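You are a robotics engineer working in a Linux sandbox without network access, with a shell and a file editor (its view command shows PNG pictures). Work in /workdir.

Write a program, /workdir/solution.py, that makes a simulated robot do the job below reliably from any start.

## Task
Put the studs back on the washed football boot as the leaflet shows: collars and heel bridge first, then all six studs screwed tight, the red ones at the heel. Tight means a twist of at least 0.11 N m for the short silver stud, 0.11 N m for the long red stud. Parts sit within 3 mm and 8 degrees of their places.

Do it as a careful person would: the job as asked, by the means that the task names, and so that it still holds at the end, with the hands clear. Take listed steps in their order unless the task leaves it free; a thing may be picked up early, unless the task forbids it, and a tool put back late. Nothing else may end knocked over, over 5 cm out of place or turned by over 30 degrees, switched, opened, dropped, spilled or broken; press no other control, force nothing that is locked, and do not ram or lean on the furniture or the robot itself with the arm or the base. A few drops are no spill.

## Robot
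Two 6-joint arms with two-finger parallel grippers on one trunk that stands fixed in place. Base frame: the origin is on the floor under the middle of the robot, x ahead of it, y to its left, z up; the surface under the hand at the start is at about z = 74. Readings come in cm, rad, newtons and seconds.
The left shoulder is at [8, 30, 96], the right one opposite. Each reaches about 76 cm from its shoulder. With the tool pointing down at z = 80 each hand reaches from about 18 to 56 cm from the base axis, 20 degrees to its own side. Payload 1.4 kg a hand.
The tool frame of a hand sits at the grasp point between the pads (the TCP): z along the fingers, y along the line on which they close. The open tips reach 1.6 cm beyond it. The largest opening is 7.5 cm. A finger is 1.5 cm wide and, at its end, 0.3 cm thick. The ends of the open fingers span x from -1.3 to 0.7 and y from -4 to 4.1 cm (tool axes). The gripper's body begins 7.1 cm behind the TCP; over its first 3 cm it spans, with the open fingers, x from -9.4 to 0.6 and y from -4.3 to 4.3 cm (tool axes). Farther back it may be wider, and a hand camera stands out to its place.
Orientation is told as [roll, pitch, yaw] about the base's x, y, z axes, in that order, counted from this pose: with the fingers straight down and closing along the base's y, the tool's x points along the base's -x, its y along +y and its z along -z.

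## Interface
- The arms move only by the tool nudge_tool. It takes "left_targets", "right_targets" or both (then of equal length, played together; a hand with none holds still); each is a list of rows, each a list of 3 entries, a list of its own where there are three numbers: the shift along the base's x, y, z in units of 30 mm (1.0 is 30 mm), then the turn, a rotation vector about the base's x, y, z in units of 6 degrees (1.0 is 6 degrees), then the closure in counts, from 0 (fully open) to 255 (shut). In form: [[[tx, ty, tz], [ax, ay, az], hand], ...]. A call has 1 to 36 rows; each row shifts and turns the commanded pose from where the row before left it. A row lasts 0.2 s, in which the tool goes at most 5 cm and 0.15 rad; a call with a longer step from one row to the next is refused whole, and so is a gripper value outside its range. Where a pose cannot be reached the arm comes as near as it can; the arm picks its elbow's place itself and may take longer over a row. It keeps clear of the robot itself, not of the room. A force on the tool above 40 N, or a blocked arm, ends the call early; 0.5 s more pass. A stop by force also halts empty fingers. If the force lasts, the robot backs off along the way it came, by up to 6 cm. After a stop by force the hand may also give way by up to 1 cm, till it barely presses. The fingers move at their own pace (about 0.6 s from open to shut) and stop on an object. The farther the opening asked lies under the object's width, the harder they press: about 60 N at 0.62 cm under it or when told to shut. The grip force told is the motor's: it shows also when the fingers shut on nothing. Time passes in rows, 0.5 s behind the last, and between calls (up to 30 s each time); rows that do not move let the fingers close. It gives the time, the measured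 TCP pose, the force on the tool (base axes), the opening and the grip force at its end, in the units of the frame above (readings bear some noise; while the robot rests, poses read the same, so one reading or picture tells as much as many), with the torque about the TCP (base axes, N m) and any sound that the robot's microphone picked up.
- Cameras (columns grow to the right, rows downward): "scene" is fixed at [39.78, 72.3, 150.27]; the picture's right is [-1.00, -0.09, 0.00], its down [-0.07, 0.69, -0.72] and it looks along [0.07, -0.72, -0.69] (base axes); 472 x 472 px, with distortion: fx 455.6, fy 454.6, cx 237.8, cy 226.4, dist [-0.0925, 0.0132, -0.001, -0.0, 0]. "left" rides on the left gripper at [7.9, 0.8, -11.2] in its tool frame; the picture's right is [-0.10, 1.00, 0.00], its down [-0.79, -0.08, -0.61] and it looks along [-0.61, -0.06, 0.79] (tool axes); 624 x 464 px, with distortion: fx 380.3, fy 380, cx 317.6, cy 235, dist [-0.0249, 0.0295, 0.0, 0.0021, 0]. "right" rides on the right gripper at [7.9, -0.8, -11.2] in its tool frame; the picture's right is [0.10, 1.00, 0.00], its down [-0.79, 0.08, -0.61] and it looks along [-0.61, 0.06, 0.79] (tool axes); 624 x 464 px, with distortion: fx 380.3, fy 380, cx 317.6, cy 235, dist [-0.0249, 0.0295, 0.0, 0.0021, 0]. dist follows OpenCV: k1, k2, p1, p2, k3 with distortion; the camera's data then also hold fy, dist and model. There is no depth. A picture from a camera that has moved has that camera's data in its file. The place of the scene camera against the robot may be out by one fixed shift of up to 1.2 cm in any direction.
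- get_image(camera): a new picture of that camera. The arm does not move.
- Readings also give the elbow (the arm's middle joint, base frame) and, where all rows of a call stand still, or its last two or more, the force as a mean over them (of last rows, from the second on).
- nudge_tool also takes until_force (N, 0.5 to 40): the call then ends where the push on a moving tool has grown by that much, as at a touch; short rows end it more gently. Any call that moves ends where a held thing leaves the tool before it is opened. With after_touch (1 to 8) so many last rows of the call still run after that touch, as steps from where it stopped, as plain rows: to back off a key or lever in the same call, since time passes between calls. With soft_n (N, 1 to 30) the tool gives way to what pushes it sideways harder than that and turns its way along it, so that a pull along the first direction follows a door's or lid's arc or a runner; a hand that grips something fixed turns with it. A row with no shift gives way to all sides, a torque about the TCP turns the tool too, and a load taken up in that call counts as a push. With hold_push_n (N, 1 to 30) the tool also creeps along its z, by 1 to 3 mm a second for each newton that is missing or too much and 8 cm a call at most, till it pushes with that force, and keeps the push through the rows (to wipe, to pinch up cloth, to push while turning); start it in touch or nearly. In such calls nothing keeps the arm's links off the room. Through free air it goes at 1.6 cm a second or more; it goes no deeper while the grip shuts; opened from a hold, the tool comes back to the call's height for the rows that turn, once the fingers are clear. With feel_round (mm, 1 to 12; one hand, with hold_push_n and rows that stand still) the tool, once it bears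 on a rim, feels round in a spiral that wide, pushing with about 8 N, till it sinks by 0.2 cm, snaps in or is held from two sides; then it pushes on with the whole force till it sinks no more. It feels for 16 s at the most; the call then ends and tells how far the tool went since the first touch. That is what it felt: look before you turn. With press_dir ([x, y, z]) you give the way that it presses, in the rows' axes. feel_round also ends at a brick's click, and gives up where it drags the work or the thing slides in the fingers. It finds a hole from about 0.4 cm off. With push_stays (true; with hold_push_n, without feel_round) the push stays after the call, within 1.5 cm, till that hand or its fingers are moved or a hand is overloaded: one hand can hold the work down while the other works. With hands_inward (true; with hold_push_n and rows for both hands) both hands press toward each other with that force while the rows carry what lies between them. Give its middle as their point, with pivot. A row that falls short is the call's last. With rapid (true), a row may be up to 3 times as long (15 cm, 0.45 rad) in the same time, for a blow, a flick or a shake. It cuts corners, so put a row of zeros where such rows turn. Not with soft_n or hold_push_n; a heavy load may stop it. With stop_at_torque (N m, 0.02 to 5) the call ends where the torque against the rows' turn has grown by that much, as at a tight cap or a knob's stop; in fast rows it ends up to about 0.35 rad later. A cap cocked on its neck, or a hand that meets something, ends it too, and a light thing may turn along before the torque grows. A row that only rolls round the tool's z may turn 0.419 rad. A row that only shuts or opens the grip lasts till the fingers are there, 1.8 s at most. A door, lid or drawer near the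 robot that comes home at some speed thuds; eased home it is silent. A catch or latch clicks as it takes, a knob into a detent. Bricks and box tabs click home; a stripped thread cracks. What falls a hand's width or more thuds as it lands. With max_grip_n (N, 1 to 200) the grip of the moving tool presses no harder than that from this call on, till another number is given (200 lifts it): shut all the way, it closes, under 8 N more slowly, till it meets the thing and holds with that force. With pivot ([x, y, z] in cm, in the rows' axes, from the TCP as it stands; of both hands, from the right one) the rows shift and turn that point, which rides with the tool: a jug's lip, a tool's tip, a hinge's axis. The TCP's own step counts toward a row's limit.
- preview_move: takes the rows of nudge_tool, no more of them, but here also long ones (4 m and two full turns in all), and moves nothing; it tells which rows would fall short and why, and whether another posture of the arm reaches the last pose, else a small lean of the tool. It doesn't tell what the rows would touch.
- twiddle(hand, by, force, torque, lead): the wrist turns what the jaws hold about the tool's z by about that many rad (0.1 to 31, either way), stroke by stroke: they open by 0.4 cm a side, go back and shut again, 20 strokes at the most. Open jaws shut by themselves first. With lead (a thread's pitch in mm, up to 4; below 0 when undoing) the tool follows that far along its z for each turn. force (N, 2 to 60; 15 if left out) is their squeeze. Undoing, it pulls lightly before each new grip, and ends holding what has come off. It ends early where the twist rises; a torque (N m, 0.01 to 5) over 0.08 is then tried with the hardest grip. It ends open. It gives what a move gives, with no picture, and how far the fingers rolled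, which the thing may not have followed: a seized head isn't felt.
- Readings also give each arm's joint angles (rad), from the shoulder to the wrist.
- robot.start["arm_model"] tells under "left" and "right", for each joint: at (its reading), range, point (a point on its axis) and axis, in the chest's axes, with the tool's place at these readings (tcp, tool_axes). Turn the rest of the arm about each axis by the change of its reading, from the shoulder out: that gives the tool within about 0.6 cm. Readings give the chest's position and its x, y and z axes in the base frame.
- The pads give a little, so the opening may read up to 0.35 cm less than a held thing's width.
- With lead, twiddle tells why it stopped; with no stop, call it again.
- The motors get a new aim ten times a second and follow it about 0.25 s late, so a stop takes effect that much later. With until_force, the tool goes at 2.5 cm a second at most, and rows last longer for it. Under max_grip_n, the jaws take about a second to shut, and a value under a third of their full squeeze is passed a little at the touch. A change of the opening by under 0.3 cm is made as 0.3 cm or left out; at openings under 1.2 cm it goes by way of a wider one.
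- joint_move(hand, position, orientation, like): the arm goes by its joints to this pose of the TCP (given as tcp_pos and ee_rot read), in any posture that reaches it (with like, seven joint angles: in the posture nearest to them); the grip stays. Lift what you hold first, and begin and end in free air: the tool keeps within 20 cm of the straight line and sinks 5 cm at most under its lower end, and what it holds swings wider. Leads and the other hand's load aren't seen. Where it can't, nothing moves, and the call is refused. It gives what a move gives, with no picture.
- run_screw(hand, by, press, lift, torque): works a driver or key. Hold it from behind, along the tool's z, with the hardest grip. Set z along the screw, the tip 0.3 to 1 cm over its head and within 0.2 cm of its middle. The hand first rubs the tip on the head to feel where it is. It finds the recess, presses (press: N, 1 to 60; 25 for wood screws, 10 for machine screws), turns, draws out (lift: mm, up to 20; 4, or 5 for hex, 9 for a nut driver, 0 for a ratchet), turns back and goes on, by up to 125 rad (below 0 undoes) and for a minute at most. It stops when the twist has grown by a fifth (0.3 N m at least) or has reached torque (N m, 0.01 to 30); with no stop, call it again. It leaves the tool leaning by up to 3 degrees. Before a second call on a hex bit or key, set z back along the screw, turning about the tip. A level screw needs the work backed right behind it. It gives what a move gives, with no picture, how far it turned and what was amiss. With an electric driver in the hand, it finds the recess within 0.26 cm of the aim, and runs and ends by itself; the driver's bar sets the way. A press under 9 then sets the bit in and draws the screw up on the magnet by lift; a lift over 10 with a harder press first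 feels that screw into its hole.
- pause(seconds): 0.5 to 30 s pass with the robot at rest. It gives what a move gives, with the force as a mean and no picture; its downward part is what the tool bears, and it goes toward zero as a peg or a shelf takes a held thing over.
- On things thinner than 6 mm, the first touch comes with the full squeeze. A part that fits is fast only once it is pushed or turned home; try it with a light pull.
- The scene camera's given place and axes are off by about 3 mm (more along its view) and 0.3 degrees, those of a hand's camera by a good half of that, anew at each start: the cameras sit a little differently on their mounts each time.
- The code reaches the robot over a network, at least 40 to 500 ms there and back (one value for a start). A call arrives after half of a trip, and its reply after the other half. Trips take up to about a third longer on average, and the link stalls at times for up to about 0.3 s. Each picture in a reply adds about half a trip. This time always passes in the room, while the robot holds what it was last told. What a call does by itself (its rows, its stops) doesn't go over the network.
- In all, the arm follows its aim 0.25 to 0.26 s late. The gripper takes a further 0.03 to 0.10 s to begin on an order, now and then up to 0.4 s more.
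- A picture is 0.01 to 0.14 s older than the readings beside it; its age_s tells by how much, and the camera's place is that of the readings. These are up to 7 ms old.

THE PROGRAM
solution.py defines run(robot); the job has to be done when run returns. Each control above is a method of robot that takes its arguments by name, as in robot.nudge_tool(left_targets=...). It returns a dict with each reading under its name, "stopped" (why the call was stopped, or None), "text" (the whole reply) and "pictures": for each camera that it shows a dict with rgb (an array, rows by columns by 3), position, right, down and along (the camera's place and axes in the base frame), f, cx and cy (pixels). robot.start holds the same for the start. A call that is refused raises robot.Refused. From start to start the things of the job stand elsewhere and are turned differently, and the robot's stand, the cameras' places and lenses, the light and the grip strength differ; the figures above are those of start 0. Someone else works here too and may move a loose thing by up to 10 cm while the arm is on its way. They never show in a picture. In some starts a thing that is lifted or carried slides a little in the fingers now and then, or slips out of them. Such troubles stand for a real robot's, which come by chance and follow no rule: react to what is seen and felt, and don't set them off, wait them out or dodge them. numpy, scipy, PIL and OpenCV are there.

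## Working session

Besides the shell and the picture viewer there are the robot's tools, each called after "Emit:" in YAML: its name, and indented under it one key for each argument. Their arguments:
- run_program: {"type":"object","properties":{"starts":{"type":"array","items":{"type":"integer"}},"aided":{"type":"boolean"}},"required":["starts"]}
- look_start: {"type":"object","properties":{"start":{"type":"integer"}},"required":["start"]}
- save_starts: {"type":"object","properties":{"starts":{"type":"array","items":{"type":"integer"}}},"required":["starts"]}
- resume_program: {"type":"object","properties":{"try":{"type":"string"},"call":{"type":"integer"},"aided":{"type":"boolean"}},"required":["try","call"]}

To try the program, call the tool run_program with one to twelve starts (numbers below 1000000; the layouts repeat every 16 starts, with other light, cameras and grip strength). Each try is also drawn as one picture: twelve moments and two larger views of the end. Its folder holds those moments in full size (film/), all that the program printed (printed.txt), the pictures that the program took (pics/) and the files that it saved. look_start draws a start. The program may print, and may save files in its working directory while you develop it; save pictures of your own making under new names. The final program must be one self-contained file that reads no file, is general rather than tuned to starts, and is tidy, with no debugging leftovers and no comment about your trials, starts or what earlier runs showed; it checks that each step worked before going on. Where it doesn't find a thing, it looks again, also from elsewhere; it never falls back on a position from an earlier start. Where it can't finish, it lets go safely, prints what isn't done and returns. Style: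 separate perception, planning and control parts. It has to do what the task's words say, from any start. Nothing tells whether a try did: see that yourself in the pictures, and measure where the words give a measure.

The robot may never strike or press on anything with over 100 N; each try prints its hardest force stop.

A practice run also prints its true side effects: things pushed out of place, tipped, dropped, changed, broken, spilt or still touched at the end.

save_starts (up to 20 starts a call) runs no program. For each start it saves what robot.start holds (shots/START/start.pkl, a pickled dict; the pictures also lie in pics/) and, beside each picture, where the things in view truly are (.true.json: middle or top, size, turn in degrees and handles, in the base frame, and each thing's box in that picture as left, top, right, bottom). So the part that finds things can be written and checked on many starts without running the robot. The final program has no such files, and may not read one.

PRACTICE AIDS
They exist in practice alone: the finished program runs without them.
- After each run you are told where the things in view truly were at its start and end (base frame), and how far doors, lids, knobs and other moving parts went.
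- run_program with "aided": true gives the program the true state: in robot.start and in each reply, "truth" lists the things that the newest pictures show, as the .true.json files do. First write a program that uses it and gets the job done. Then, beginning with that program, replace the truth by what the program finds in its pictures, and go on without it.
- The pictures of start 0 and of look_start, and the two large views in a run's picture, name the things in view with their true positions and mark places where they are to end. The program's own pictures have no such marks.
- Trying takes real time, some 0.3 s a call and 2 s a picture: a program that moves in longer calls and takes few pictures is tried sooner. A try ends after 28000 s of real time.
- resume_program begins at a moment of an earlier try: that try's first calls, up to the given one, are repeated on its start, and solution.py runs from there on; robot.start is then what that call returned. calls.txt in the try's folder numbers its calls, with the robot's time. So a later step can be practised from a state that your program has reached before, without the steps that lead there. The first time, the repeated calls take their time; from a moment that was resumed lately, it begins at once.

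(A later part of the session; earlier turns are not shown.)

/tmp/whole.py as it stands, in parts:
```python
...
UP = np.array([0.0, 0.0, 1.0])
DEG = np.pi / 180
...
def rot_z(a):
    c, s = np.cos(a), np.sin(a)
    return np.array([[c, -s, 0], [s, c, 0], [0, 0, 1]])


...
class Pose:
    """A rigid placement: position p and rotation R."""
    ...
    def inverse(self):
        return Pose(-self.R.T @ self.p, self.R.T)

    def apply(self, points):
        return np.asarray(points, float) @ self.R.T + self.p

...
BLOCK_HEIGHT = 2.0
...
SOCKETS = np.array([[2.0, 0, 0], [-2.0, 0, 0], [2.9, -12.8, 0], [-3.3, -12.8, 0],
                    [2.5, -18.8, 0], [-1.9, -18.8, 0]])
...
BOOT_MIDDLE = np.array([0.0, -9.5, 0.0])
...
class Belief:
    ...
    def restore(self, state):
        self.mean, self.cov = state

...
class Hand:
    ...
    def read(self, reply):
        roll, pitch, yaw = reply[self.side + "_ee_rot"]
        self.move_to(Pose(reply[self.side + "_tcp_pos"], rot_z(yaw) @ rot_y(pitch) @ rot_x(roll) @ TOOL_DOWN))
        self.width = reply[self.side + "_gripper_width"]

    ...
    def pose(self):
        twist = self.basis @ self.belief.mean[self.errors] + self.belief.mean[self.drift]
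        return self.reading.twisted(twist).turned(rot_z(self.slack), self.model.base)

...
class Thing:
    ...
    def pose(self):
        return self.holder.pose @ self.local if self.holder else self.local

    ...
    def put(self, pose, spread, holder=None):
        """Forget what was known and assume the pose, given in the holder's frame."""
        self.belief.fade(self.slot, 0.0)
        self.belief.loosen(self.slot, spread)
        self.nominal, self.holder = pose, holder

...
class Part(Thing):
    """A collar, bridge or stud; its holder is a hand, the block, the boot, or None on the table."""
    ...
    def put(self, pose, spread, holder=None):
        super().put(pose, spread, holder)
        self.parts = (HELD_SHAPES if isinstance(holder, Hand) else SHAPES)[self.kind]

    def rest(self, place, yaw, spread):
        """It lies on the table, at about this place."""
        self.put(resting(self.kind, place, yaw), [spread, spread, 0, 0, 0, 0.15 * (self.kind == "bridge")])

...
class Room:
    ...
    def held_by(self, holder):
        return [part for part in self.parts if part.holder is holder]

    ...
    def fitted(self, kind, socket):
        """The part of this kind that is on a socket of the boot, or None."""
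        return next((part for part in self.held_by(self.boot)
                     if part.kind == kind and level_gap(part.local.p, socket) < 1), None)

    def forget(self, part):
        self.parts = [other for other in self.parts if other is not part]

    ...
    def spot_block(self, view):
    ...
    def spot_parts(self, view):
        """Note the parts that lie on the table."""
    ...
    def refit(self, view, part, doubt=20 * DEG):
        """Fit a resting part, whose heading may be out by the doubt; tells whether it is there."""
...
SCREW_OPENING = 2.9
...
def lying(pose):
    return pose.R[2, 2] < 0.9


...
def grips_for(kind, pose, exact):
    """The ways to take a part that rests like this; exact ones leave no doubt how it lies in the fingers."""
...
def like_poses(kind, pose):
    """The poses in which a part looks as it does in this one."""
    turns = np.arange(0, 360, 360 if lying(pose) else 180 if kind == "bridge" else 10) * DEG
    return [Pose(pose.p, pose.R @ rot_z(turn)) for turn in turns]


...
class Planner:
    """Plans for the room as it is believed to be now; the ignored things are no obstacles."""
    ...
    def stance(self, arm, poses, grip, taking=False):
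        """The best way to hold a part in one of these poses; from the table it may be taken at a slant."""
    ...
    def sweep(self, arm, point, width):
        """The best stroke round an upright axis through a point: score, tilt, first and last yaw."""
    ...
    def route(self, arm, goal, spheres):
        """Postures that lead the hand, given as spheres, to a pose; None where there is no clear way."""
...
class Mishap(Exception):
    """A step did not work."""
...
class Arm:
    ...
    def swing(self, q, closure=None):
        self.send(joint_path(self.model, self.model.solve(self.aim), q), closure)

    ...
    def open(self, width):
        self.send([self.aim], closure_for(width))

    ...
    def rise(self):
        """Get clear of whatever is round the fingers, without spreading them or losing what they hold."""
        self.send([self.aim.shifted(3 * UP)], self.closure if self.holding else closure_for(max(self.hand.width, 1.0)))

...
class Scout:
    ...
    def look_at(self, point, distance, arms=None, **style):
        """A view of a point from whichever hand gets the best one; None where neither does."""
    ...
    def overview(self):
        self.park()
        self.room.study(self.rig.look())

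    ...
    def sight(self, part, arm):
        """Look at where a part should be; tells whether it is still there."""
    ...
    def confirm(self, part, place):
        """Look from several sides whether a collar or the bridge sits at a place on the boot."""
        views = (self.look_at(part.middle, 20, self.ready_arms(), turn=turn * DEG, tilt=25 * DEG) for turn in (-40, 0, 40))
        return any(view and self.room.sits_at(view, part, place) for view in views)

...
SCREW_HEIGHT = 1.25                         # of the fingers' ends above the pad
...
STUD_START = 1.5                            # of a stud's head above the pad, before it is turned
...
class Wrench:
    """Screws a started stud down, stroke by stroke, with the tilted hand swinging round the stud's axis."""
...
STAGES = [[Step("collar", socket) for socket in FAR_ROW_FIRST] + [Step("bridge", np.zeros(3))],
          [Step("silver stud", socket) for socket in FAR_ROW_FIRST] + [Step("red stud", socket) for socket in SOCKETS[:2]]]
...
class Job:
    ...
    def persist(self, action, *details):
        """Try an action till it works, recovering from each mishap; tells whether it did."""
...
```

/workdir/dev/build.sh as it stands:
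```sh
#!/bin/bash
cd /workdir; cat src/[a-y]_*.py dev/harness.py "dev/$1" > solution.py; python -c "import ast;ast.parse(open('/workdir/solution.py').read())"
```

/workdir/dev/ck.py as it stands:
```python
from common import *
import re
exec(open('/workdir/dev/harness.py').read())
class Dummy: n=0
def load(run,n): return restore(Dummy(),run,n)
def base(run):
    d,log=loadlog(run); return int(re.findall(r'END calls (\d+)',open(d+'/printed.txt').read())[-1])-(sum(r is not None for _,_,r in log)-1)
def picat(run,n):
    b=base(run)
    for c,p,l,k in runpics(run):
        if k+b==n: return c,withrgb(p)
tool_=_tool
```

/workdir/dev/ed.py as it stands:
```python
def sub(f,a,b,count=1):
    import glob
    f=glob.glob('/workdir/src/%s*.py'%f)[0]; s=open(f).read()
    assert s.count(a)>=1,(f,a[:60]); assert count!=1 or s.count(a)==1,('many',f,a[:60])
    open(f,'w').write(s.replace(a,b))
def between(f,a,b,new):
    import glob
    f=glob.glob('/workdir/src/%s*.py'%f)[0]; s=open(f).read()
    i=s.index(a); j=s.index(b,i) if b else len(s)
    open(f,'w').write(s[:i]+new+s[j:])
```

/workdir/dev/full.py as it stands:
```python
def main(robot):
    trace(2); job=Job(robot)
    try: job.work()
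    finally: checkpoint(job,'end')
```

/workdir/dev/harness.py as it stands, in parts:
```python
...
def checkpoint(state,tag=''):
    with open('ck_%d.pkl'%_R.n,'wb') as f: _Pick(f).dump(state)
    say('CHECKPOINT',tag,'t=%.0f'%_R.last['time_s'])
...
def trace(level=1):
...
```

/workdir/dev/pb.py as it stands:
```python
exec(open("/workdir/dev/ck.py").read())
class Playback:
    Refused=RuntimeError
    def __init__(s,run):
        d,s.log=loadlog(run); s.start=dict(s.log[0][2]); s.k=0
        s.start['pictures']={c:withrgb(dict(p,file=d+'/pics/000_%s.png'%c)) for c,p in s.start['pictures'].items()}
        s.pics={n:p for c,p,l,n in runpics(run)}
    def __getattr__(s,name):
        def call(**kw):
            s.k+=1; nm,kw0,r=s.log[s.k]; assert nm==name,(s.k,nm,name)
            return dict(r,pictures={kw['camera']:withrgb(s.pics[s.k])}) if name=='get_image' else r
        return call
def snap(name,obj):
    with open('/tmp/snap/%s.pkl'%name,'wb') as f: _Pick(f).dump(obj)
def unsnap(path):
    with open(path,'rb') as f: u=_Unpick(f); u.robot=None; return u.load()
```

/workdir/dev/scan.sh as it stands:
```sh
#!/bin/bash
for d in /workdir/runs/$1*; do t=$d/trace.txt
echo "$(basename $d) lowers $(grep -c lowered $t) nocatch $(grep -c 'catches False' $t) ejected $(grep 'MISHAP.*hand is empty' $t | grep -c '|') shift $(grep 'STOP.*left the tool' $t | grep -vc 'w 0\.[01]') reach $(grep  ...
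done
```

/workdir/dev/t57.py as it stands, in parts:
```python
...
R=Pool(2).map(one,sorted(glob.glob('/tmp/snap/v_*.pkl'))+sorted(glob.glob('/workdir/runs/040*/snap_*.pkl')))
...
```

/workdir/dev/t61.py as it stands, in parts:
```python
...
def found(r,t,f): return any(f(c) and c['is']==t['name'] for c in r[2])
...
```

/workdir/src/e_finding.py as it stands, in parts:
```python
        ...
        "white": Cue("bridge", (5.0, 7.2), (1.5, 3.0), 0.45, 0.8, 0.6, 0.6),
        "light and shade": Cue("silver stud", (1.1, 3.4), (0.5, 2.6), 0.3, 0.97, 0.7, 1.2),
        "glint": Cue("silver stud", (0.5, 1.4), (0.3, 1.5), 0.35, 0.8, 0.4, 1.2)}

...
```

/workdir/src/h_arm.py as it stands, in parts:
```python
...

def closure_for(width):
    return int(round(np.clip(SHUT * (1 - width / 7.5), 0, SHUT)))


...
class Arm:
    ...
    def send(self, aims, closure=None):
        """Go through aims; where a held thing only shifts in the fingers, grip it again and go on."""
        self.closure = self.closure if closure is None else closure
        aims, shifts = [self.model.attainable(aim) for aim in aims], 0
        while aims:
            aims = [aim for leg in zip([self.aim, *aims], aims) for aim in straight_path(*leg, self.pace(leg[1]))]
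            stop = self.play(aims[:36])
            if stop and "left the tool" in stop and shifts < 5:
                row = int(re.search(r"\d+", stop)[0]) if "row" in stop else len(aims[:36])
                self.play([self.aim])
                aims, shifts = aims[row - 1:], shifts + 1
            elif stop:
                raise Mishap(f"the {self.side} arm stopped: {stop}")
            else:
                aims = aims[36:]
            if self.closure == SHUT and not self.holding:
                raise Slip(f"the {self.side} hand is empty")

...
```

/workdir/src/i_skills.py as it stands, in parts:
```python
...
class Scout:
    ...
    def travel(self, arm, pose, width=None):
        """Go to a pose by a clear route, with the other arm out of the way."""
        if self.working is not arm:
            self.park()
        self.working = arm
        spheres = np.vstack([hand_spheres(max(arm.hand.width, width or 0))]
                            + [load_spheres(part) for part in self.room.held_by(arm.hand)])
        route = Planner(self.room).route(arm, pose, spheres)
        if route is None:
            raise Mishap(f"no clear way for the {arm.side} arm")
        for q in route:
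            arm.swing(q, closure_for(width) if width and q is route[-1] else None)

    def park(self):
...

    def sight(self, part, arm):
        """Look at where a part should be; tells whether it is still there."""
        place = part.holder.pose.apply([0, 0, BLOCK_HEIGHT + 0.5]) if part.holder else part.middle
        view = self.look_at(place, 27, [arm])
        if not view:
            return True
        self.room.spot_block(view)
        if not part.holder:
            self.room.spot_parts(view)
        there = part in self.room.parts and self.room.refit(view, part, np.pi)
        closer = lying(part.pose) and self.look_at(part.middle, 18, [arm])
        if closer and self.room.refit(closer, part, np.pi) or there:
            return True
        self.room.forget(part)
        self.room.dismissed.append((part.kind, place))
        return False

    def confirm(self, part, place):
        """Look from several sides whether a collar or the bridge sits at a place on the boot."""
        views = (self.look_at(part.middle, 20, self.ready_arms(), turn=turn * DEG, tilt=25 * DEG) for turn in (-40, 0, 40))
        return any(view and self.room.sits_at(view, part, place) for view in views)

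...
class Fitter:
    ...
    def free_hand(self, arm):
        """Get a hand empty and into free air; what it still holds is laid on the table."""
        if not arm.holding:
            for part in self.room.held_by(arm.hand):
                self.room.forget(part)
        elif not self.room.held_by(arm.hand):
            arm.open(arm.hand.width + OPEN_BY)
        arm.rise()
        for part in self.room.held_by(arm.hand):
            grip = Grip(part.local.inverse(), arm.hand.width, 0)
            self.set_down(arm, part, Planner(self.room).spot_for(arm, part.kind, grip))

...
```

```bash
cd /workdir/dev; cat > /tmp/e.py <<'EOF'
from ed import *
sub('h_', '''def closure_for(width):''', '''class Blocked(Mishap):
    """An arm was stopped on its way."""


def closure_for(width):''')
sub('h_', '''                raise Mishap(f"the {self.side} arm stopped: {stop}")''', '''                raise Blocked(f"the {self.side} arm stopped: {stop}")''')
sub('i_', '''        """Go to a pose by a clear route, with the other arm out of the way."""''',
 '''        """Go to a pose by a clear route, with the other arm out of the way; a blocked arm goes back a leg."""''')
sub('i_', '''        for q in route:
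            arm.swing(q, closure_for(width) if width and q is route[-1] else None)
''', '''        for behind, q in zip([arm.hand.q, *route], route):
            try:
                arm.swing(q, closure_for(width) if width and q is route[-1] else None)
            except Blocked:
                arm.swing(behind)
                raise
''')
sub('i_', '''        arm.rise()
        for part in self.room.held_by(arm.hand):
''', '''        with contextlib.suppress(Blocked):
            arm.rise()
        for part in self.room.held_by(arm.hand):
''')
between('i_', '''    def sight(self''', '''    def confirm(self''', '''    def sight(self, part, arm):
        """Tells whether a part is where it should be; out of the hand's sight, it counts only when nothing else is found."""
        place = part.holder.pose.apply([0, 0, BLOCK_HEIGHT + 0.5]) if part.holder else part.middle
        view = self.look_at(place, 27, [arm])
        there = self.shows(view, part, arm) if view else part.holder or self.vain_searches
        if not there:
            self.room.forget(part)
            self.room.dismissed.append((part.kind, place))
        return bool(there)

    def shows(self, view, part, arm):
        """Whether a view shows a resting part; a lying stud gets a closer look as well."""
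        self.room.spot_block(view)
        if not part.holder:
            self.room.spot_parts(view)
        there = part in self.room.parts and self.room.refit(view, part, np.pi)
        closer = lying(part.pose) and self.look_at(part.middle, 18, [arm])
        return closer and self.room.refit(closer, part, np.pi) or there

''')
sub('e_', '0.3, 0.97, 0.7, 1.2)', '0.3, 0.97, 0.7, 0.9)')
sub('e_', '0.35, 0.8, 0.4, 1.2)', '0.35, 0.8, 0.4, 0.9)')
EOF
PYTHONPATH=.:$PYTHONPATH python /tmp/e.py; cat > _r.py <<'EOF'
RUN,CALL='052_334',650
def main(robot):
    trace(2); job=restore(robot,RUN,CALL); job.scout.vain_searches=1
    sc=job.scout; sc.overview(); fake=Part(job.rig.belief,'silver stud',Pose(),np.zeros(6)); fake.rest([13.04,40.54,74],98*DEG,0.6)
    job.room.parts=[p for p in job.room.parts if p.holder or p.kind!='silver stud']+[fake]
    def quick(w): w.part.tight=True
    Wrench.tighten=quick
    try: print(job.persist(job.do,STAGES[1][3]))
    finally: checkpoint(job,'end')
EOF
./build.sh _r.py
```

```text
(no output)
```

Emit:
resume_program:
  try: "052_start334"
  call: 650
  aided: true

```text
start 334: the program ran to its end; ended at 1485 s after 158 calls; force stops 0; side effects: none; picture: runs/053_start334/film.png
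truly, at the start (base frame, cm): yellow stud collar middle [41.6, 39.6, 74.5], turned 118.0 degrees; yellow stud collar middle [57.2, 41.9, 74.5], turned -98.0 degrees; yellow stud collar middle [61.6, 27.4, 74.5], turned -64.0 degrees; yellow stud collar middle [43.0, 49.6, 74.5], turned -170.0 degrees; white heel bridge middle [67.7, 37.2, 74.5], turned -142.0 degrees; short silver stud middle [48.3, -20.0, 74.7], turned -84.0 degrees; short silver stud middle [46.3, -5.4, 76.0], turned -94.0 degrees; short silver stud middle [43.5, -9.1, 76.0], turned -77.0 degrees; long red stud middle [49.8, -8.2, 76.3], turned -60.0 degrees; long red stud middle [47.0, -11.8, 76.3], turned -43.0 degrees; stud block middle [44.9, -7.2, 75.0], turned -128.0 degrees; leaflet middle [80.5, 10.3, 87.3], turned -93.0 degrees
truly, at the end (base frame, cm): yellow stud collar middle [52.8, 9.0, 89.8], turned 51.0 degrees; yellow stud collar middle [46.7, 9.0, 89.8], turned -72.0 degrees; yellow stud collar middle [48.0, 3.0, 89.8], turned 121.0 degrees; white heel bridge middle [50.0, 21.8, 89.8], turned -90.0 degrees; short silver stud middle [48.0, 3.0, 90.3], turned 171.0 degrees; short silver stud middle [46.7, 9.0, 90.8], turned 17.0 degrees; short silver stud middle [52.9, 9.0, 90.3], turned -143.0 degrees; stud block middle [44.6, -7.2, 75.0], turned -128.0 degrees; leaflet middle [80.5, 10.3, 87.3], turned -93.0 degrees; black drip cup middle [-6.7, -68.3, 75.0], turned 175.0 degrees
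Trouble: the left arm stopped: out of reach.
True
END calls 808 time 1484.6 cpu 39
```

```bash
cd /workdir/dev; ./build.sh full.py; rm -rf /tmp/src_053; cp -r ../src /tmp/src_053
```

```text
(no output)
```

Emit:
run_program:
  starts: [338,339,340,341,342,343,350,353,357,358,366,374]
  aided: true

```text
start 338: the program ran to its end; ended at 1955 s after 1112 calls; force stops 0; side effects: none; picture: runs/054_start338/film.png
truly, at the start (base frame, cm): yellow stud collar middle [38.8, 19.6, 74.5], turned -72.0 degrees; yellow stud collar middle [53.8, 29.1, 74.5], turned 114.0 degrees; yellow stud collar middle [43.4, 12.7, 74.5], turned 93.0 degrees; yellow stud collar middle [43.8, 31.0, 74.5], turned 57.0 degrees; white heel bridge middle [75.6, 27.8, 74.5], turned 127.0 degrees; short silver stud middle [39.5, -23.7, 76.0], turned -68.0 degrees; short silver stud middle [41.3, -27.9, 76.0], turned -51.0 degrees; short silver stud middle [43.7, -22.0, 76.0], turned -34.0 degrees; short silver stud middle [45.4, -26.2, 76.0], turned -17.0 degrees; long red stud middle [47.9, -20.3, 76.3], turned 0.0 degrees; long red stud middle [49.6, -24.6, 76.3], turned 17.0 degrees; stud block middle [44.6, -24.1, 75.0], turned -68.0 degrees; leaflet middle [72.0, -2.7, 87.3], turned -86.0 degrees
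truly, at the end (base frame, cm): yellow stud collar middle [52.5, -7.0, 89.8], turned -105.0 degrees; yellow stud collar middle [52.9, -1.0, 89.8], turned 89.0 degrees; yellow stud collar middle [46.7, -1.0, 89.8], turned 34.0 degrees; yellow stud collar middle [48.0, -7.0, 89.8], turned -24.0 degrees; white heel bridge middle [50.0, 11.7, 89.8], turned 90.0 degrees; short silver stud middle [52.4, -7.0, 90.3], turned -60.0 degrees; short silver stud middle [52.8, -1.0, 90.3], turned -55.0 degrees; short silver stud middle [48.0, -7.0, 90.3], turned -57.0 degrees; short silver stud middle [46.6, -1.0, 90.3], turned -49.0 degrees; long red stud middle [48.0, 11.8, 90.6], turned 23.0 degrees; long red stud middle [52.0, 11.8, 90.6], turned 11.0 degrees; stud block middle [43.9, -24.1, 75.0], turned -69.0 degrees
END calls 1112 time 1955.3 cpu 54

start 339: the program ran to its end; ended at 1851 s after 1047 calls; force stops 0; side effects: none; picture: runs/054_start339/film.png
truly, at the start (base frame, cm): yellow stud collar middle [34.0, -16.4, 74.5], turned -95.0 degrees; yellow stud collar middle [45.8, -10.2, 74.5], turned 93.0 degrees; yellow stud collar middle [62.0, -13.3, 74.5], turned 42.0 degrees; yellow stud collar middle [58.6, 2.3, 74.5], turned -158.0 degrees; white heel bridge middle [51.0, -4.9, 74.5], turned -99.0 degrees; short silver stud middle [48.8, -43.9, 76.0], turned -106.0 degrees; short silver stud middle [47.5, -48.4, 76.0], turned -89.0 degrees; short silver stud middle [53.1, -45.2, 76.0], turned -72.0 degrees; short silver stud middle [51.8, -49.6, 76.0], turned -55.0 degrees; long red stud middle [57.4, -46.5, 76.3], turned -38.0 degrees; long red stud middle [56.1, -50.9, 76.3], turned -21.0 degrees; stud block middle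 [52.5, -47.4, 75.0], turned -106.0 degrees
truly, at the end (base frame, cm): yellow stud collar middle [52.4, -37.0, 89.8], turned -145.0 degrees; yellow stud collar middle [46.7, -31.0, 89.8], turned 99.0 degrees; yellow stud collar middle [48.0, -37.0, 89.8], turned 56.0 degrees; yellow stud collar middle [52.9, -31.0, 89.8], turned 154.0 degrees; white heel bridge middle [50.0, -18.1, 89.8], turned -90.0 degrees; short silver stud middle [48.0, -37.0, 90.3], turned 156.0 degrees; short silver stud middle [52.4, -37.0, 90.3], turned -101.0 degrees; short silver stud middle [46.7, -31.0, 90.3], turned -151.0 degrees; short silver stud middle [52.8, -31.0, 90.3], turned -92.0 degrees; long red stud middle [48.0, -18.2, 90.6], turned -73.0 degrees; long red stud middle [52.0, -18.2, 90.6], turned -22.0 degrees; stud block middle [51.8, -47.2, 75.0], turned -107.0 degrees
END calls 1047 time 1851.4 cpu 48

start 340: the program ran to its end; ended at 2168 s after 1144 calls; force stops 0; side effects: none; picture: runs/054_start340/film.png
truly, at the start (base frame, cm): yellow stud collar middle [47.4, 27.5, 74.5], turned -7.0 degrees; yellow stud collar middle [47.4, 41.1, 74.5], turned 165.0 degrees; yellow stud collar middle [51.7, 31.7, 74.5], turned -17.0 degrees; white heel bridge middle [65.3, 30.9, 74.5], turned 5.0 degrees; short silver stud middle [35.9, -18.5, 76.0], turned -71.0 degrees; short silver stud middle [37.4, -22.9, 76.0], turned -54.0 degrees; short silver stud middle [40.2, -17.1, 76.0], turned -37.0 degrees; short silver stud middle [41.7, -21.4, 76.0], turned -20.0 degrees; long red stud middle [44.4, -15.6, 76.3], turned -3.0 degrees; long red stud middle [45.9, -19.9, 76.3], turned 14.0 degrees; stud block middle [40.9, -19.2,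 75.0], turned -71.0 degrees; leaflet middle [77.8, -7.2, 87.3], turned -86.0 degrees
truly, at the end (base frame, cm): yellow stud collar middle [52.9, -1.0, 89.8], turned -89.0 degrees; yellow stud collar middle [48.0, -7.0, 89.8], turned 86.0 degrees; yellow stud collar middle [46.7, -1.0, 89.8], turned 12.0 degrees; yellow stud collar middle [52.4, -7.0, 89.8], turned -71.0 degrees; white heel bridge middle [49.9, 11.8, 89.8], turned -90.0 degrees; short silver stud middle [52.4, -7.0, 90.3], turned -173.0 degrees; short silver stud middle [48.0, -7.0, 90.3], turned -61.0 degrees; short silver stud middle [52.8, -1.0, 90.3], turned -122.0 degrees; short silver stud middle [46.6, -1.0, 90.3], turned -51.0 degrees; long red stud middle [52.0, 11.8, 90.6], turned -50.0 degrees; long red stud middle [48.0, 11.8, 90.6], turned 19.0 degrees; stud block middle [40.5, -19.2, 75.0], turned -70.0 degrees
END calls 1144 time 2168.1 cpu 56

start 341: the program ran to its end; ended at 2438 s after 1147 calls; force stops 0; side effects: none; picture: runs/054_start341/film.png
truly, at the start (base frame, cm): yellow stud collar middle [28.2, 4.3, 74.5], turned 68.0 degrees; yellow stud collar middle [33.8, 23.0, 74.5], turned -116.0 degrees; yellow stud collar middle [61.6, 7.5, 74.5], turned 49.0 degrees; yellow stud collar middle [44.3, 23.0, 74.5], turned -73.0 degrees; white heel bridge middle [61.6, 15.1, 74.5], turned 30.0 degrees; short silver stud middle [38.9, -21.3, 76.0], turned -92.0 degrees; short silver stud middle [51.6, -31.6, 74.7], turned 78.0 degrees; short silver stud middle [43.4, -21.5, 76.0], turned -58.0 degrees; short silver stud middle [43.2, -26.1, 76.0], turned -41.0 degrees; long red stud middle [47.9, -21.7, 76.3], turned -24.0 degrees;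 long red stud middle [47.7, -26.3, 76.3], turned -7.0 degrees; stud block middle [43.3, -23.8, 75.0], turned -92.0 degrees
truly, at the end (base frame, cm): yellow stud collar middle [52.8, -6.0, 89.8], turned -10.0 degrees; yellow stud collar middle [52.4, -12.1, 89.8], turned 178.0 degrees; yellow stud collar middle [46.6, -6.0, 89.8], turned 40.0 degrees; yellow stud collar middle [48.0, -12.0, 89.8], turned -137.0 degrees; white heel bridge middle [49.9, 6.8, 89.8], turned 90.0 degrees; short silver stud middle [52.9, -6.0, 90.3], turned -123.0 degrees; short silver stud middle [46.7, -6.0, 90.3], turned 8.0 degrees; short silver stud middle [48.0, -12.0, 90.3], turned -75.0 degrees; short silver stud middle [52.4, -12.0, 90.3], turned -87.0 degrees; long red stud middle [48.0, 6.8, 90.6], turned -73.0 degrees; long red stud middle [52.0, 6.8, 90.6], turned -59.0 degrees; stud block middle [42.8, -23.9, 75.0], turned -92.0 degrees
END calls 1147 time 2437.8 cpu 52

start 342: the program ran to its end; ended at 2061 s after 1135 calls; force stops 0; side effects: none; picture: runs/054_start342/film.png
truly, at the start (base frame, cm): yellow stud collar middle [19.6, 41.0, 74.5], turned 69.0 degrees; yellow stud collar middle [42.5, 50.3, 74.5], turned -122.0 degrees; yellow stud collar middle [33.2, 63.3, 74.5], turned -70.0 degrees; white heel bridge middle [29.9, 46.2, 74.5], turned -156.0 degrees; short silver stud middle [55.7, 16.3, 76.0], turned -69.0 degrees; short silver stud middle [57.3, 12.0, 76.0], turned -52.0 degrees; short silver stud middle [59.9, 17.9, 76.0], turned -35.0 degrees; short silver stud middle [61.5, 13.6, 76.0], turned -18.0 degrees; long red stud middle [64.1, 19.5, 76.3], turned -1.0 degrees; long red stud middle [65.7, 15.2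, 76.3], turned 16.0 degrees; stud block middle [60.7, 15.7, 75.0], turned -69.0 degrees; leaflet middle [56.7, 59.0, 87.3], turned -42.0 degrees; black drip cup middle [61.2, -63.6, 75.0], turned -140.0 degrees
truly, at the end (base frame, cm): yellow stud collar middle [44.2, 28.7, 89.8], turned -39.0 degrees; yellow stud collar middle [48.6, 33.1, 89.8], turned -34.0 degrees; yellow stud collar middle [49.5, 25.5, 89.8], turned -130.0 degrees; yellow stud collar middle [52.6, 28.6, 89.8], turned -136.0 degrees; white heel bridge middle [37.6, 40.1, 89.8], turned -45.0 degrees; short silver stud middle [49.5, 25.5, 90.3], turned -90.0 degrees; short silver stud middle [52.6, 28.6, 90.3], turned -121.0 degrees; short silver stud middle [44.3, 28.7, 90.3], turned -90.0 degrees; short silver stud middle [48.7, 33.1, 90.3], turned -20.0 degrees; long red stud middle [36.2, 38.7, 90.6], turned -30.0 degrees; long red stud middle [39.0, 41.6, 90.6], turned -13.0 degrees; leaflet middle [56.7, 59.0, 87.3], turned -42.0 degrees
END calls 1135 time 2060.5 cpu 50

start 343: the program ran to its end; ended at 1912 s after 1112 calls; force stops 0; side effects: none; picture: runs/054_start343/film.png
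truly, at the start (base frame, cm): yellow stud collar middle [35.1, 13.7, 74.5], turned 6.0 degrees; yellow stud collar middle [43.5, 17.8, 74.5], turned -135.0 degrees; yellow stud collar middle [51.5, 9.0, 74.5], turned -157.0 degrees; yellow stud collar middle [37.5, 19.4, 74.5], turned -68.0 degrees; white heel bridge middle [62.3, 16.4, 74.5], turned -170.0 degrees; short silver stud middle [43.4, -38.6, 76.0], turned -59.0 degrees; short silver stud middle [45.7, -42.6, 76.0], turned -42.0 degrees; short silver stud middle [47.2, -36.4, 76.0], turned -25.0 degrees; short silver stud middle [49.6, -40.3, 76.0], turned -8.0 degrees; long red stud middle [53.5, -38.0, 76.3], turned 26.0 degrees; stud block middle [48.4, -38.3, 75.0], turned -59.0 degrees
truly, at the end (base frame, cm): yellow stud collar middle [52.5, -17.0, 89.8], turned -39.0 degrees; yellow stud collar middle [48.0, -17.0, 89.8], turned -172.0 degrees; yellow stud collar middle [46.6, -11.0, 89.8], turned -124.0 degrees; yellow stud collar middle [52.8, -11.0, 89.8], turned -113.0 degrees; white heel bridge middle [49.9, 1.8, 89.8], turned -90.0 degrees; short silver stud middle [48.0, -17.0, 90.3], turned -81.0 degrees; short silver stud middle [52.4, -17.0, 90.3], turned -65.0 degrees; short silver stud middle [52.8, -11.0, 90.3], turned -8.0 degrees; short silver stud middle [46.7, -11.0, 90.3], turned 3.0 degrees; long red stud middle [52.0, 1.8, 90.6], turned 13.0 degrees; long red stud middle [48.0, 1.8, 90.6], turned 71.0 degrees; stud block middle [47.5, -38.4, 75.0], turned -58.0 degrees
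END calls 1112 time 1912.3 cpu 49

start 350: the program ran to its end; ended at 2347 s after 1167 calls; force stops 0; side effects: none; picture: runs/054_start350/film.png
truly, at the start (base frame, cm): yellow stud collar middle [41.6, 39.6, 74.5], turned 118.0 degrees; yellow stud collar middle [57.2, 41.9, 74.5], turned -98.0 degrees; yellow stud collar middle [61.6, 27.4, 74.5], turned -64.0 degrees; yellow stud collar middle [43.0, 49.6, 74.5], turned -170.0 degrees; white heel bridge middle [67.7, 37.2, 74.5], turned -142.0 degrees; short silver stud middle [42.8, -2.7, 76.0], turned -128.0 degrees; short silver stud middle [48.3, -20.0, 74.7], turned -84.0 degrees; short silver stud middle [46.3, -5.4, 76.0], turned -94.0 degrees; short silver stud middle [43.5, -9.1, 76.0], turned -77.0 degrees; long red stud middle [49.8, -8.2, 76.3], turned -60.0 degrees; long red stud middle [47.0, -11.8, 76.3], turned -43.0 degrees; stud block middle [44.9, -7.2, 75.0], turned -128.0 degrees; leaflet middle [80.5, 10.3, 87.3], turned -93.0 degrees
truly, at the end (base frame, cm): yellow stud collar middle [52.5, 2.9, 89.8], turned 68.0 degrees; yellow stud collar middle [52.8, 9.0, 89.8], turned -145.0 degrees; yellow stud collar middle [46.7, 9.0, 89.8], turned -105.0 degrees; yellow stud collar middle [48.1, 3.0, 89.8], turned 123.0 degrees; white heel bridge middle [50.0, 21.8, 89.8], turned -90.0 degrees; short silver stud middle [48.0, 3.0, 90.3], turned -171.0 degrees; short silver stud middle [46.6, 9.0, 90.3], turned 27.0 degrees; short silver stud middle [52.8, 9.0, 90.3], turned -110.0 degrees; short silver stud middle [52.4, 3.0, 90.3], turned -179.0 degrees; long red stud middle [48.0, 21.8, 90.6], turned -104.0 degrees; long red stud middle [52.0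, 21.8, 90.6], turned -44.0 degrees; black drip cup middle [-6.7, -68.3, 75.0], turned 175.0 degrees
Trouble: the silver stud is not where it was.
END calls 1167 time 2346.7 cpu 63

start 353: the program ran to its end; ended at 1992 s after 1144 calls; force stops 0; side effects: none; picture: runs/054_start353/film.png
truly, at the start (base frame, cm): yellow stud collar middle [34.6, 35.1, 74.5], turned 16.0 degrees; yellow stud collar middle [38.7, 49.1, 74.5], turned -49.0 degrees; yellow stud collar middle [53.6, 34.7, 74.5], turned -128.0 degrees; yellow stud collar middle [54.5, 27.7, 74.5], turned -51.0 degrees; white heel bridge middle [77.0, 37.6, 74.5], turned -70.0 degrees; short silver stud middle [50.0, -5.5, 74.7], turned 152.0 degrees; short silver stud middle [40.9, -18.1, 76.0], turned -62.0 degrees; short silver stud middle [44.4, -12.7, 76.0], turned -45.0 degrees; short silver stud middle [45.3, -17.2, 76.0], turned -28.0 degrees; long red stud middle [48.8, -11.9, 76.3], turned -11.0 degrees; long red stud middle [49.7, -16.4, 76.3], turned 6.0 degrees; stud block middle [44.8, -15.0, 75.0], turned -79.0 degrees
truly, at the end (base frame, cm): yellow stud collar middle [48.0, 3.0, 89.8], turned -53.0 degrees; yellow stud collar middle [52.9, 8.9, 89.8], turned -108.0 degrees; yellow stud collar middle [52.4, 3.0, 89.8], turned 174.0 degrees; yellow stud collar middle [46.6, 9.0, 89.8], turned -1.0 degrees; white heel bridge middle [50.0, 21.7, 89.8], turned -90.0 degrees; short silver stud middle [46.6, 9.0, 90.3], turned 33.0 degrees; short silver stud middle [52.9, 9.0, 90.3], turned -55.0 degrees; short silver stud middle [52.4, 3.0, 90.3], turned -57.0 degrees; short silver stud middle [48.0, 3.0, 90.3], turned -45.0 degrees; long red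 stud middle [52.0, 21.8, 90.6], turned -40.0 degrees; long red stud middle [48.0, 21.8, 90.6], turned 18.0 degrees; black drip cup middle [-6.7, -68.3, 75.0], turned 175.0 degrees
END calls 1144 time 1991.7 cpu 67

start 357: the program ran to its end; ended at 1966 s after 1169 calls; force stops 0; side effects: none; picture: runs/054_start357/film.png
truly, at the start (base frame, cm): yellow stud collar middle [28.2, 4.3, 74.5], turned 68.0 degrees; yellow stud collar middle [33.8, 23.0, 74.5], turned -116.0 degrees; yellow stud collar middle [44.3, 23.0, 74.5], turned -73.0 degrees; short silver stud middle [38.9, -21.3, 76.0], turned -92.0 degrees; short silver stud middle [51.6, -31.6, 74.7], turned 78.0 degrees; short silver stud middle [43.4, -21.5, 76.0], turned -58.0 degrees; short silver stud middle [43.2, -26.1, 76.0], turned -41.0 degrees; long red stud middle [47.9, -21.7, 76.3], turned -24.0 degrees; long red stud middle [47.7, -26.3, 76.3], turned -7.0 degrees; stud block middle [43.3, -23.8, 75.0], turned -92.0 degrees
truly, at the end (base frame, cm): yellow stud collar middle [48.0, -12.0, 89.8], turned 14.0 degrees; yellow stud collar middle [52.5, -12.0, 89.8], turned -162.0 degrees; yellow stud collar middle [46.6, -6.0, 89.8], turned 57.0 degrees; yellow stud collar middle [52.8, -6.0, 89.8], turned -120.0 degrees; white heel bridge middle [50.0, 6.8, 89.8], turned 90.0 degrees; short silver stud middle [52.8, -6.0, 90.3], turned -118.0 degrees; short silver stud middle [46.7, -6.0, 90.3], turned 82.0 degrees; short silver stud middle [48.0, -12.0, 90.3], turned -67.0 degrees; short silver stud middle [52.4, -12.0, 90.3], turned -65.0 degrees; long red stud middle [48.0, 6.8, 90.6], turned -47.0 degrees; long red stud middle [52.0, 6.8, 90.6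], turned -19.0 degrees; stud block middle [42.6, -23.8, 75.0], turned -91.0 degrees
END calls 1169 time 1965.7 cpu 52

start 358: the program ran to its end; ended at 2178 s after 1169 calls; force stops 0; side effects: none; picture: runs/054_start358/film.png
truly, at the start (base frame, cm): yellow stud collar middle [19.6, 41.0, 74.5], turned 69.0 degrees; yellow stud collar middle [42.5, 50.3, 74.5], turned -122.0 degrees; white heel bridge middle [29.9, 46.2, 74.5], turned -156.0 degrees; short silver stud middle [55.7, 16.3, 76.0], turned -69.0 degrees; short silver stud middle [57.3, 12.0, 76.0], turned -52.0 degrees; short silver stud middle [59.9, 17.9, 76.0], turned -35.0 degrees; short silver stud middle [61.5, 13.6, 76.0], turned -18.0 degrees; long red stud middle [64.1, 19.5, 76.3], turned -1.0 degrees; long red stud middle [65.7, 15.2, 76.3], turned 16.0 degrees; stud block middle [60.7, 15.7, 75.0], turned -69.0 degrees; leaflet middle [56.7, 59.0, 87.3], turned -42.0 degrees
truly, at the end (base frame, cm): yellow stud collar middle [52.6, 28.6, 89.8], turned -28.0 degrees; yellow stud collar middle [48.7, 33.2, 89.8], turned -16.0 degrees; yellow stud collar middle [44.3, 28.8, 89.8], turned -106.0 degrees; yellow stud collar middle [49.5, 25.5, 89.8], turned -133.0 degrees; white heel bridge middle [37.6, 40.1, 89.8], turned -46.0 degrees; short silver stud middle [44.3, 28.7, 90.3], turned -151.0 degrees; short silver stud middle [52.6, 28.6, 90.3], turned -98.0 degrees; short silver stud middle [49.5, 25.5, 90.3], turned -91.0 degrees; short silver stud middle [48.7, 33.1, 90.3], turned -20.0 degrees; long red stud middle [36.2, 38.7, 90.6], turned -35.0 degrees; long red stud middle [39.0, 41.6, 90.6], turned -13.0 degrees; leaflet middle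 [56.7, 59.0, 87.3], turned -42.0 degrees
Trouble: the collar is not where it was.
END calls 1169 time 2178.0 cpu 57

start 366: the program ran to its end; ended at 2068 s after 1115 calls; force stops 0; side effects: none; picture: runs/054_start366/film.png
truly, at the start (base frame, cm): yellow stud collar middle [41.6, 39.6, 74.5], turned 118.0 degrees; yellow stud collar middle [61.6, 27.4, 74.5], turned -64.0 degrees; yellow stud collar middle [43.0, 49.6, 74.5], turned -170.0 degrees; white heel bridge middle [67.7, 37.2, 74.5], turned -142.0 degrees; short silver stud middle [42.8, -2.7, 76.0], turned -128.0 degrees; short silver stud middle [48.3, -20.0, 74.7], turned -84.0 degrees; short silver stud middle [46.3, -5.4, 76.0], turned -94.0 degrees; short silver stud middle [43.5, -9.1, 76.0], turned -77.0 degrees; long red stud middle [49.8, -8.2, 76.3], turned -60.0 degrees; long red stud middle [47.0, -11.8, 76.3], turned -43.0 degrees; stud block middle [44.9, -7.2, 75.0], turned -128.0 degrees; leaflet middle [80.5, 10.3, 87.3], turned -93.0 degrees
truly, at the end (base frame, cm): yellow stud collar middle [52.9, 9.0, 89.8], turned 82.0 degrees; yellow stud collar middle [52.5, 3.0, 89.8], turned -167.0 degrees; yellow stud collar middle [46.6, 9.0, 89.8], turned -74.0 degrees; yellow stud collar middle [48.1, 3.0, 89.8], turned 89.0 degrees; white heel bridge middle [50.0, 21.7, 89.8], turned -90.0 degrees; short silver stud middle [48.0, 3.0, 90.3], turned -172.0 degrees; short silver stud middle [46.6, 9.0, 90.3], turned 41.0 degrees; short silver stud middle [52.8, 9.0, 90.3], turned -105.0 degrees; short silver stud middle [52.4, 3.0, 90.3], turned -118.0 degrees; long red stud middle [48.0, 21.8, 90.6], turned -101.0 degrees; long red stud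 middle [52.0, 21.8, 90.6], turned -44.0 degrees; black drip cup middle [-6.7, -68.3, 75.0], turned 175.0 degrees
END calls 1115 time 2068.3 cpu 53

start 374: the program ran to its end; ended at 2068 s after 1140 calls; force stops 0; side effects: none; picture: runs/054_start374/film.png
truly, at the start (base frame, cm): yellow stud collar middle [19.6, 41.0, 74.5], turned 69.0 degrees; yellow stud collar middle [30.1, 53.8, 74.5], turned 21.0 degrees; yellow stud collar middle [42.5, 50.3, 74.5], turned -122.0 degrees; white heel bridge middle [29.9, 46.2, 74.5], turned -156.0 degrees; short silver stud middle [55.7, 16.3, 76.0], turned -69.0 degrees; short silver stud middle [57.3, 12.0, 76.0], turned -52.0 degrees; short silver stud middle [59.9, 17.9, 76.0], turned -35.0 degrees; short silver stud middle [61.5, 13.6, 76.0], turned -18.0 degrees; long red stud middle [64.1, 19.5, 76.3], turned -1.0 degrees; long red stud middle [65.7, 15.2, 76.3], turned 16.0 degrees; stud block middle [60.7, 15.7, 75.0], turned -69.0 degrees; leaflet middle [56.7, 59.0, 87.3], turned -42.0 degrees; black drip cup middle [61.2, -63.6, 75.0], turned -140.0 degrees
truly, at the end (base frame, cm): yellow stud collar middle [44.4, 28.8, 89.8], turned -27.0 degrees; yellow stud collar middle [49.5, 25.4, 89.8], turned -33.0 degrees; yellow stud collar middle [52.7, 28.6, 89.8], turned -134.0 degrees; yellow stud collar middle [48.7, 33.1, 89.8], turned -118.0 degrees; white heel bridge middle [37.6, 40.1, 89.8], turned -45.0 degrees; short silver stud middle [49.5, 25.5, 90.3], turned 177.0 degrees; short silver stud middle [52.6, 28.6, 90.3], turned -91.0 degrees; short silver stud middle [44.3, 28.7, 90.3], turned -92.0 degrees; short silver stud middle [48.7, 33.1, 90.3], turned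 -45.0 degrees; long red stud middle [36.2, 38.7, 90.6], turned -32.0 degrees; long red stud middle [39.0, 41.6, 90.6], turned -13.0 degrees
END calls 1140 time 2068.1 cpu 48
```

```bash
cd /workdir/dev; ./scan.sh 052 | cut -c1-130; ./scan.sh 054 | cut -c1-130
```

```text
052_start321 lowers 14 nocatch 0 ejected 0 shift 0 reach 0 force 0 badgrip 0 refitF 0 
052_start325 lowers 14 nocatch 0 ejected 1 shift 0 reach 0 force 0 badgrip 0 refitF 0 
052_start328 lowers 12 nocatch 0 ejected 2 shift 0 reach 0 force 0 badgrip 0 refitF 0 
052_start329 lowers 15 nocatch 0 ejected 0 shift 0 reach 0 force 0 badgrip 0 refitF 0 
052_start330 lowers 13 nocatch 0 ejected 5 shift 0 reach 0 force 0 badgrip 2 refitF 0 
052_start331 lowers 14 nocatch 0 ejected 1 shift 0 reach 0 force 0 badgrip 0 refitF 0 
052_start332 lowers 14 nocatch 0 ejected 0 shift 0 reach 0 force 0 badgrip 0 refitF 0 
052_start333 lowers 14 nocatch 0 ejected 5 shift 0 reach 0 force 0 badgrip 0 refitF 0 
052_start334 lowers 12 nocatch 0 ejected 0 shift 0 reach 12 force 0 badgrip 0 refitF 0 655 the left arm stopped: out of reach  ;65
052_start335 lowers 17 nocatch 0 ejected 5 shift 1 reach 0 force 0 badgrip 0 refitF 0 
052_start336 lowers 14 nocatch 0 ejected 16 shift 0 reach 0 force 0 badgrip 0 refitF 0 
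052_start337 lowers 18 nocatch 0 ejected 0 shift 0 reach 0 force 0 badgrip 0 refitF 1 
054_start338 lowers 15 nocatch 0 ejected 4 shift 0 reach 0 force 0 badgrip 0 refitF 0 
054_start339 lowers 13 nocatch 0 ejected 1 shift 0 reach 0 force 0 badgrip 0 refitF 0 
054_start340 lowers 15 nocatch 0 ejected 3 shift 0 reach 0 force 0 badgrip 0 refitF 0 
054_start341 lowers 13 nocatch 0 ejected 1 shift 0 reach 0 force 0 badgrip 0 refitF 0 
054_start342 lowers 13 nocatch 0 ejected 1 shift 0 reach 1 force 0 badgrip 0 refitF 0 
054_start343 lowers 17 nocatch 0 ejected 2 shift 0 reach 0 force 0 badgrip 0 refitF 0 
054_start350 lowers 14 nocatch 0 ejected 2 shift 0 reach 0 force 0 badgrip 0 refitF 1 686 the silver stud is not where it was  ;
054_start353 lowers 15 nocatch 0 ejected 1 shift 0 reach 0 force 0 badgrip 0 refitF 0 
054_start357 lowers 19 nocatch 1 ejected 3 shift 0 reach 0 force 0 badgrip 0 refitF 0 
054_start358 lowers 13 nocatch 0 ejected 1 shift 0 reach 1 force 0 badgrip 0 refitF 1 91 the collar is not where it was  ;
054_start366 lowers 14 nocatch 0 ejected 0 shift 0 reach 0 force 0 badgrip 0 refitF 1 
054_start374 lowers 15 nocatch 0 ejected 2 shift 0 reach 0 force 0 badgrip 0 refitF 0 
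```

```bash
cd /workdir/dev; cat t64.py | head -40; echo ----; cat t67.py | head -30; python - <<'EOF'
import json,glob,numpy as np
seen={}
for d in sorted(glob.glob('/workdir/shots/*')):
    try: s=int(d.split('/')[-1])
    except: continue
    T={}
    for f in glob.glob(d+'/pics/*.true.json'):
        j=json.load(open(f)); L=j if isinstance(j,list) else j.get('things',j)
        for t in L: T[(t['name'],tuple(np.round(t.get('centre',t.get('middle')),0)))]=t
    seen.setdefault(s%16,{}).update(T)
print(list(list(seen[0].values())[0].items()))
print(sorted({k[0] for v in seen.values() for k in v}))
EOF
```

```text
exec(open("/workdir/dev/pb.py").read())
from multiprocessing import Pool
def one(d):
    run=os.path.basename(d).replace('start',''); cks=sorted(int(f.split('_')[-1][:-4]) for f in glob.glob(d+'/ck_*.pkl'))
    job=load(run,cks[0]); room=job.room; rng=np.random.default_rng(int(run[-3:])); out=[]
    _,log=loadlog(run); shift=None; T={}
    for n,kw,r in log[:cks[0]+1][::-1]:
        for t in (r or {}).get('truth') or []:
            if t['centre'][2]<75 and any(k in t['name'] for k in SHAPES): T.setdefault((t['name'],round(t['centre'][0]),round(t['centre'][1])),t)
    room.forget_table(); parts=[]
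    heel=[t for n,kw,r in log[::-1] for t in (r or {}).get('truth') or [] if 'bridge' in t['name'] and t['centre'][2]>85][0]
    shift=(room.boot.pose.p-heel['centre'])*[1,1,0]
    for t in T.values():
        kind=[k for k in ('collar','bridge','silver stud') if k in t['name']][0]
        p=Part(room.belief,kind,Pose(),np.zeros(6)); p.rest(np.array(t['centre'])+shift,(t['yaw']-90)*DEG,.3); room.parts.append(p); parts.append(p)
    for part in parts:
        home=part.pose; others=[p for p in parts if p is not part]
        for k in range({'collar':4}.get(part.kind,14)):
            for _ in range(50):
                place=home.p+rng.uniform(5,10)*heading(rng.uniform(0,7)); part.rest(place,rng.uniform(0,7),.3)
                sp=load_spheres(part); sp[:,2]=74.6; pl=Planner(room,part)
                g=min(s.distance(q.local(sp[:,:3])).min() for s,q in pl.solids)-1.1
                if g>0.7: break
            goal=Pose([0,0,0]) if part.kind=='bridge' else Pose(SOCKETS[3]+(STUD_START*UP if 'stud' in part.kind else 0))
            keep=room.parts
            if part.kind!='collar': room.parts=[p for p in keep if p.holder or p is part or (part.kind=='bridge' and p.kind!='collar')]
            t=job.choose([part],goal); room.parts=keep
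            out.append((run,part.kind,room.boot.pose.local(part.pose.p)[:2],part.pose.p[:2],(bearing(part.pose.R[:,1])/DEG-90),g,t.score if t else -9,t and on_table(t.goal)))
        part.put(home,np.zeros(6))
    return out
R=sum(Pool(2).map(one,sorted(glob.glob('/workdir/runs/041_*')),1),[])
_pickle.dump(R,open('/tmp/t64.pkl','wb'))
for kind in SHAPES:
    A=[r for r in R if r[1]==kind]
    if A: print(kind,len(A),'none',sum(r[6]==-9 for r in A),'low',sum(-9<r[6]<.3 for r in A),'detour',sum(bool(r[7]) for r in A))
for r in R:
    if r[6]<0: print(r[0],r[1],r[2],r[3],'yaw %.0f gap %.1f score %.2f'%r[4:7])
----
exec(open("/workdir/dev/pb.py").read())
# feasibility of regrips and of leaning set-downs in the known layouts
from multiprocessing import Pool
def one(d):
    run=os.path.basename(d).replace('start',''); cks=sorted(int(f.split('_')[-1][:-4]) for f in glob.glob(d+'/ck_*.pkl'))
    job=load(run,cks[5]); room=job.room; out=[]
    for part in room.held_by(room.block):
        for socket in ([SOCKETS[4],SOCKETS[3]] if part.kind[0]=='s' else [SOCKETS[0]]):
            t=job.choose([part],Pose(socket+STUD_START*UP))
            if not t: out.append('none'); continue
            P=Planner(room,part); st=P.stance(t.arm,like_poses(part.kind,part.pose),t.grip,True)
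            g=st.tool@t.grip.tool.inverse()
            tu=P.stance(t.arm,[g@Pose(R=rot_z(a*DEG)) for a in (-30,30)],t.grip)
            spots=list(P.free_spots(part.kind)); spots+=[s.shifted(.25*UP)@Pose(R=rot_y(-45*DEG)) for s in spots]
            sc=[P.stance(t.arm,[s.shifted(.4*UP)],t.grip).score for s in spots]
            out.append('%s%.1f/%.1f/%.1f'%(t.arm.side[0],st.score,tu.score,max(sc)))
    return run+' L%d '%(int(run[-3:])%16)+' '.join(out)
ds={int(d[-3:])%16:d for d in sorted(glob.glob('/workdir/runs/04[345]_start2*'))}
for r in Pool(2).imap(one,[ds[k] for k in sorted(ds)]): print(r,flush=True)
[('name', 'yellow stud collar'), ('centre', [52.4, 26.4, 74.5]), ('size', [2.1, 2.1, 1.0]), ('yaw', 75.0), ('tilt', 0), ('foot_top_z', [74.0, 75.0]), ('box', [260, 230, 285, 255])]
['black drip cup', 'leaflet', 'long red stud', 'short silver stud', 'stud block', 'white heel bridge', 'yellow stud collar']
```

```bash
cd /workdir/dev; cat > t79.py <<'EOF'
exec(open("/workdir/dev/pb.py").read())
from multiprocessing import Pool
run='054_338'; cks=sorted(int(f.split('_')[-1][:-4]) for f in glob.glob('/workdir/runs/054_start338/ck_*.pkl'))
def one(arg):
    x,y,yaw=arg
    job=load(run,cks[-1]); room=job.room
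    old=room.boot.pose; R=rot_z(yaw*DEG); new=Pose(np.array([x,y,old.p[2]])-R@BOOT_MIDDLE,R); T=new@old.inverse()
    for t in (room.boot,room.leaflet,room.block): t.put(T@t.pose,np.zeros(6))
    for a in job.rig.arms: room.belief.mean[a.hand.errors]=0
    worst=9; sw=9
    for k,socket in enumerate(SOCKETS):
        stud=room.fitted('red stud' if k<2 else 'silver stud',socket); P=Planner(room,stud)
        sw=min(sw,max(P.sweep(a,new.apply(socket)+SCREW_HEIGHT*UP,SCREW_OPENING)[0] for a in job.rig.arms))
        goal=new@Pose(socket+STUD_START*UP)
        worst=min(worst,max(P.stance(a,like_poses(stud.kind,goal),g).score for a in job.rig.arms for g in grips_for(stud.kind,goal,True)[2::2]))
    room.parts=[p for p in room.parts if 'stud' not in p.kind]; P=Planner(room,room.fitted('bridge',np.zeros(3)))
    br=max(P.stance(a,like_poses('bridge',new),g).score for a in job.rig.arms for g in grips_for('bridge',new,True)[2::2])
    return '%d%d%d'%tuple(min(9,int(10*v+.99)) for v in (sw,worst,br))
ys=range(40,-41,-10)
with Pool(2) as pool:
  for yaw in (0,45,-45):
    print('yaw',yaw,'y',*['%3d'%y for y in ys])
    for x in (60,55,50,45,40): print('x %d    '%x,*pool.map(one,[(x,y,yaw) for y in ys]),flush=True)
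EOF
time python t79.py
```

```text
yaw 0 y  40  30  20  10   0 -10 -20 -30 -40
x 60     699 999 699 599 599 599 699 999 699
x 55     999 999 999 999 999 999 999 999 999
x 50     999 999 999 999 999 999 999 999 999
x 45     999 999 999 999 999 999 999 999 999
x 40     999 999 999 999 999 999 999 999 999
yaw 45 y  40  30  20  10   0 -10 -20 -30 -40
x 60     599 599 599 349 539 599 599 599 599
x 55     999 999 799 599 599 699 999 999 799
x 50     999 999 999 999 999 999 999 999 999
x 45     999 999 999 999 999 999 999 999 999
x 40     999 999 999 999 999 999 999 999 999
yaw -45 y  40  30  20  10   0 -10 -20 -30 -40
x 60     390 590 599 599 569 140 390 590 599
x 55     690 799 899 699 599 599 690 799 899
x 50     999 999 999 999 699 699 999 999 999
x 45     999 999 999 999 999 999 999 999 999
x 40     999 999 999 999 999 999 999 999 999
real	2m28.817s
user	4m28.471s
sys	0m0.228s
```

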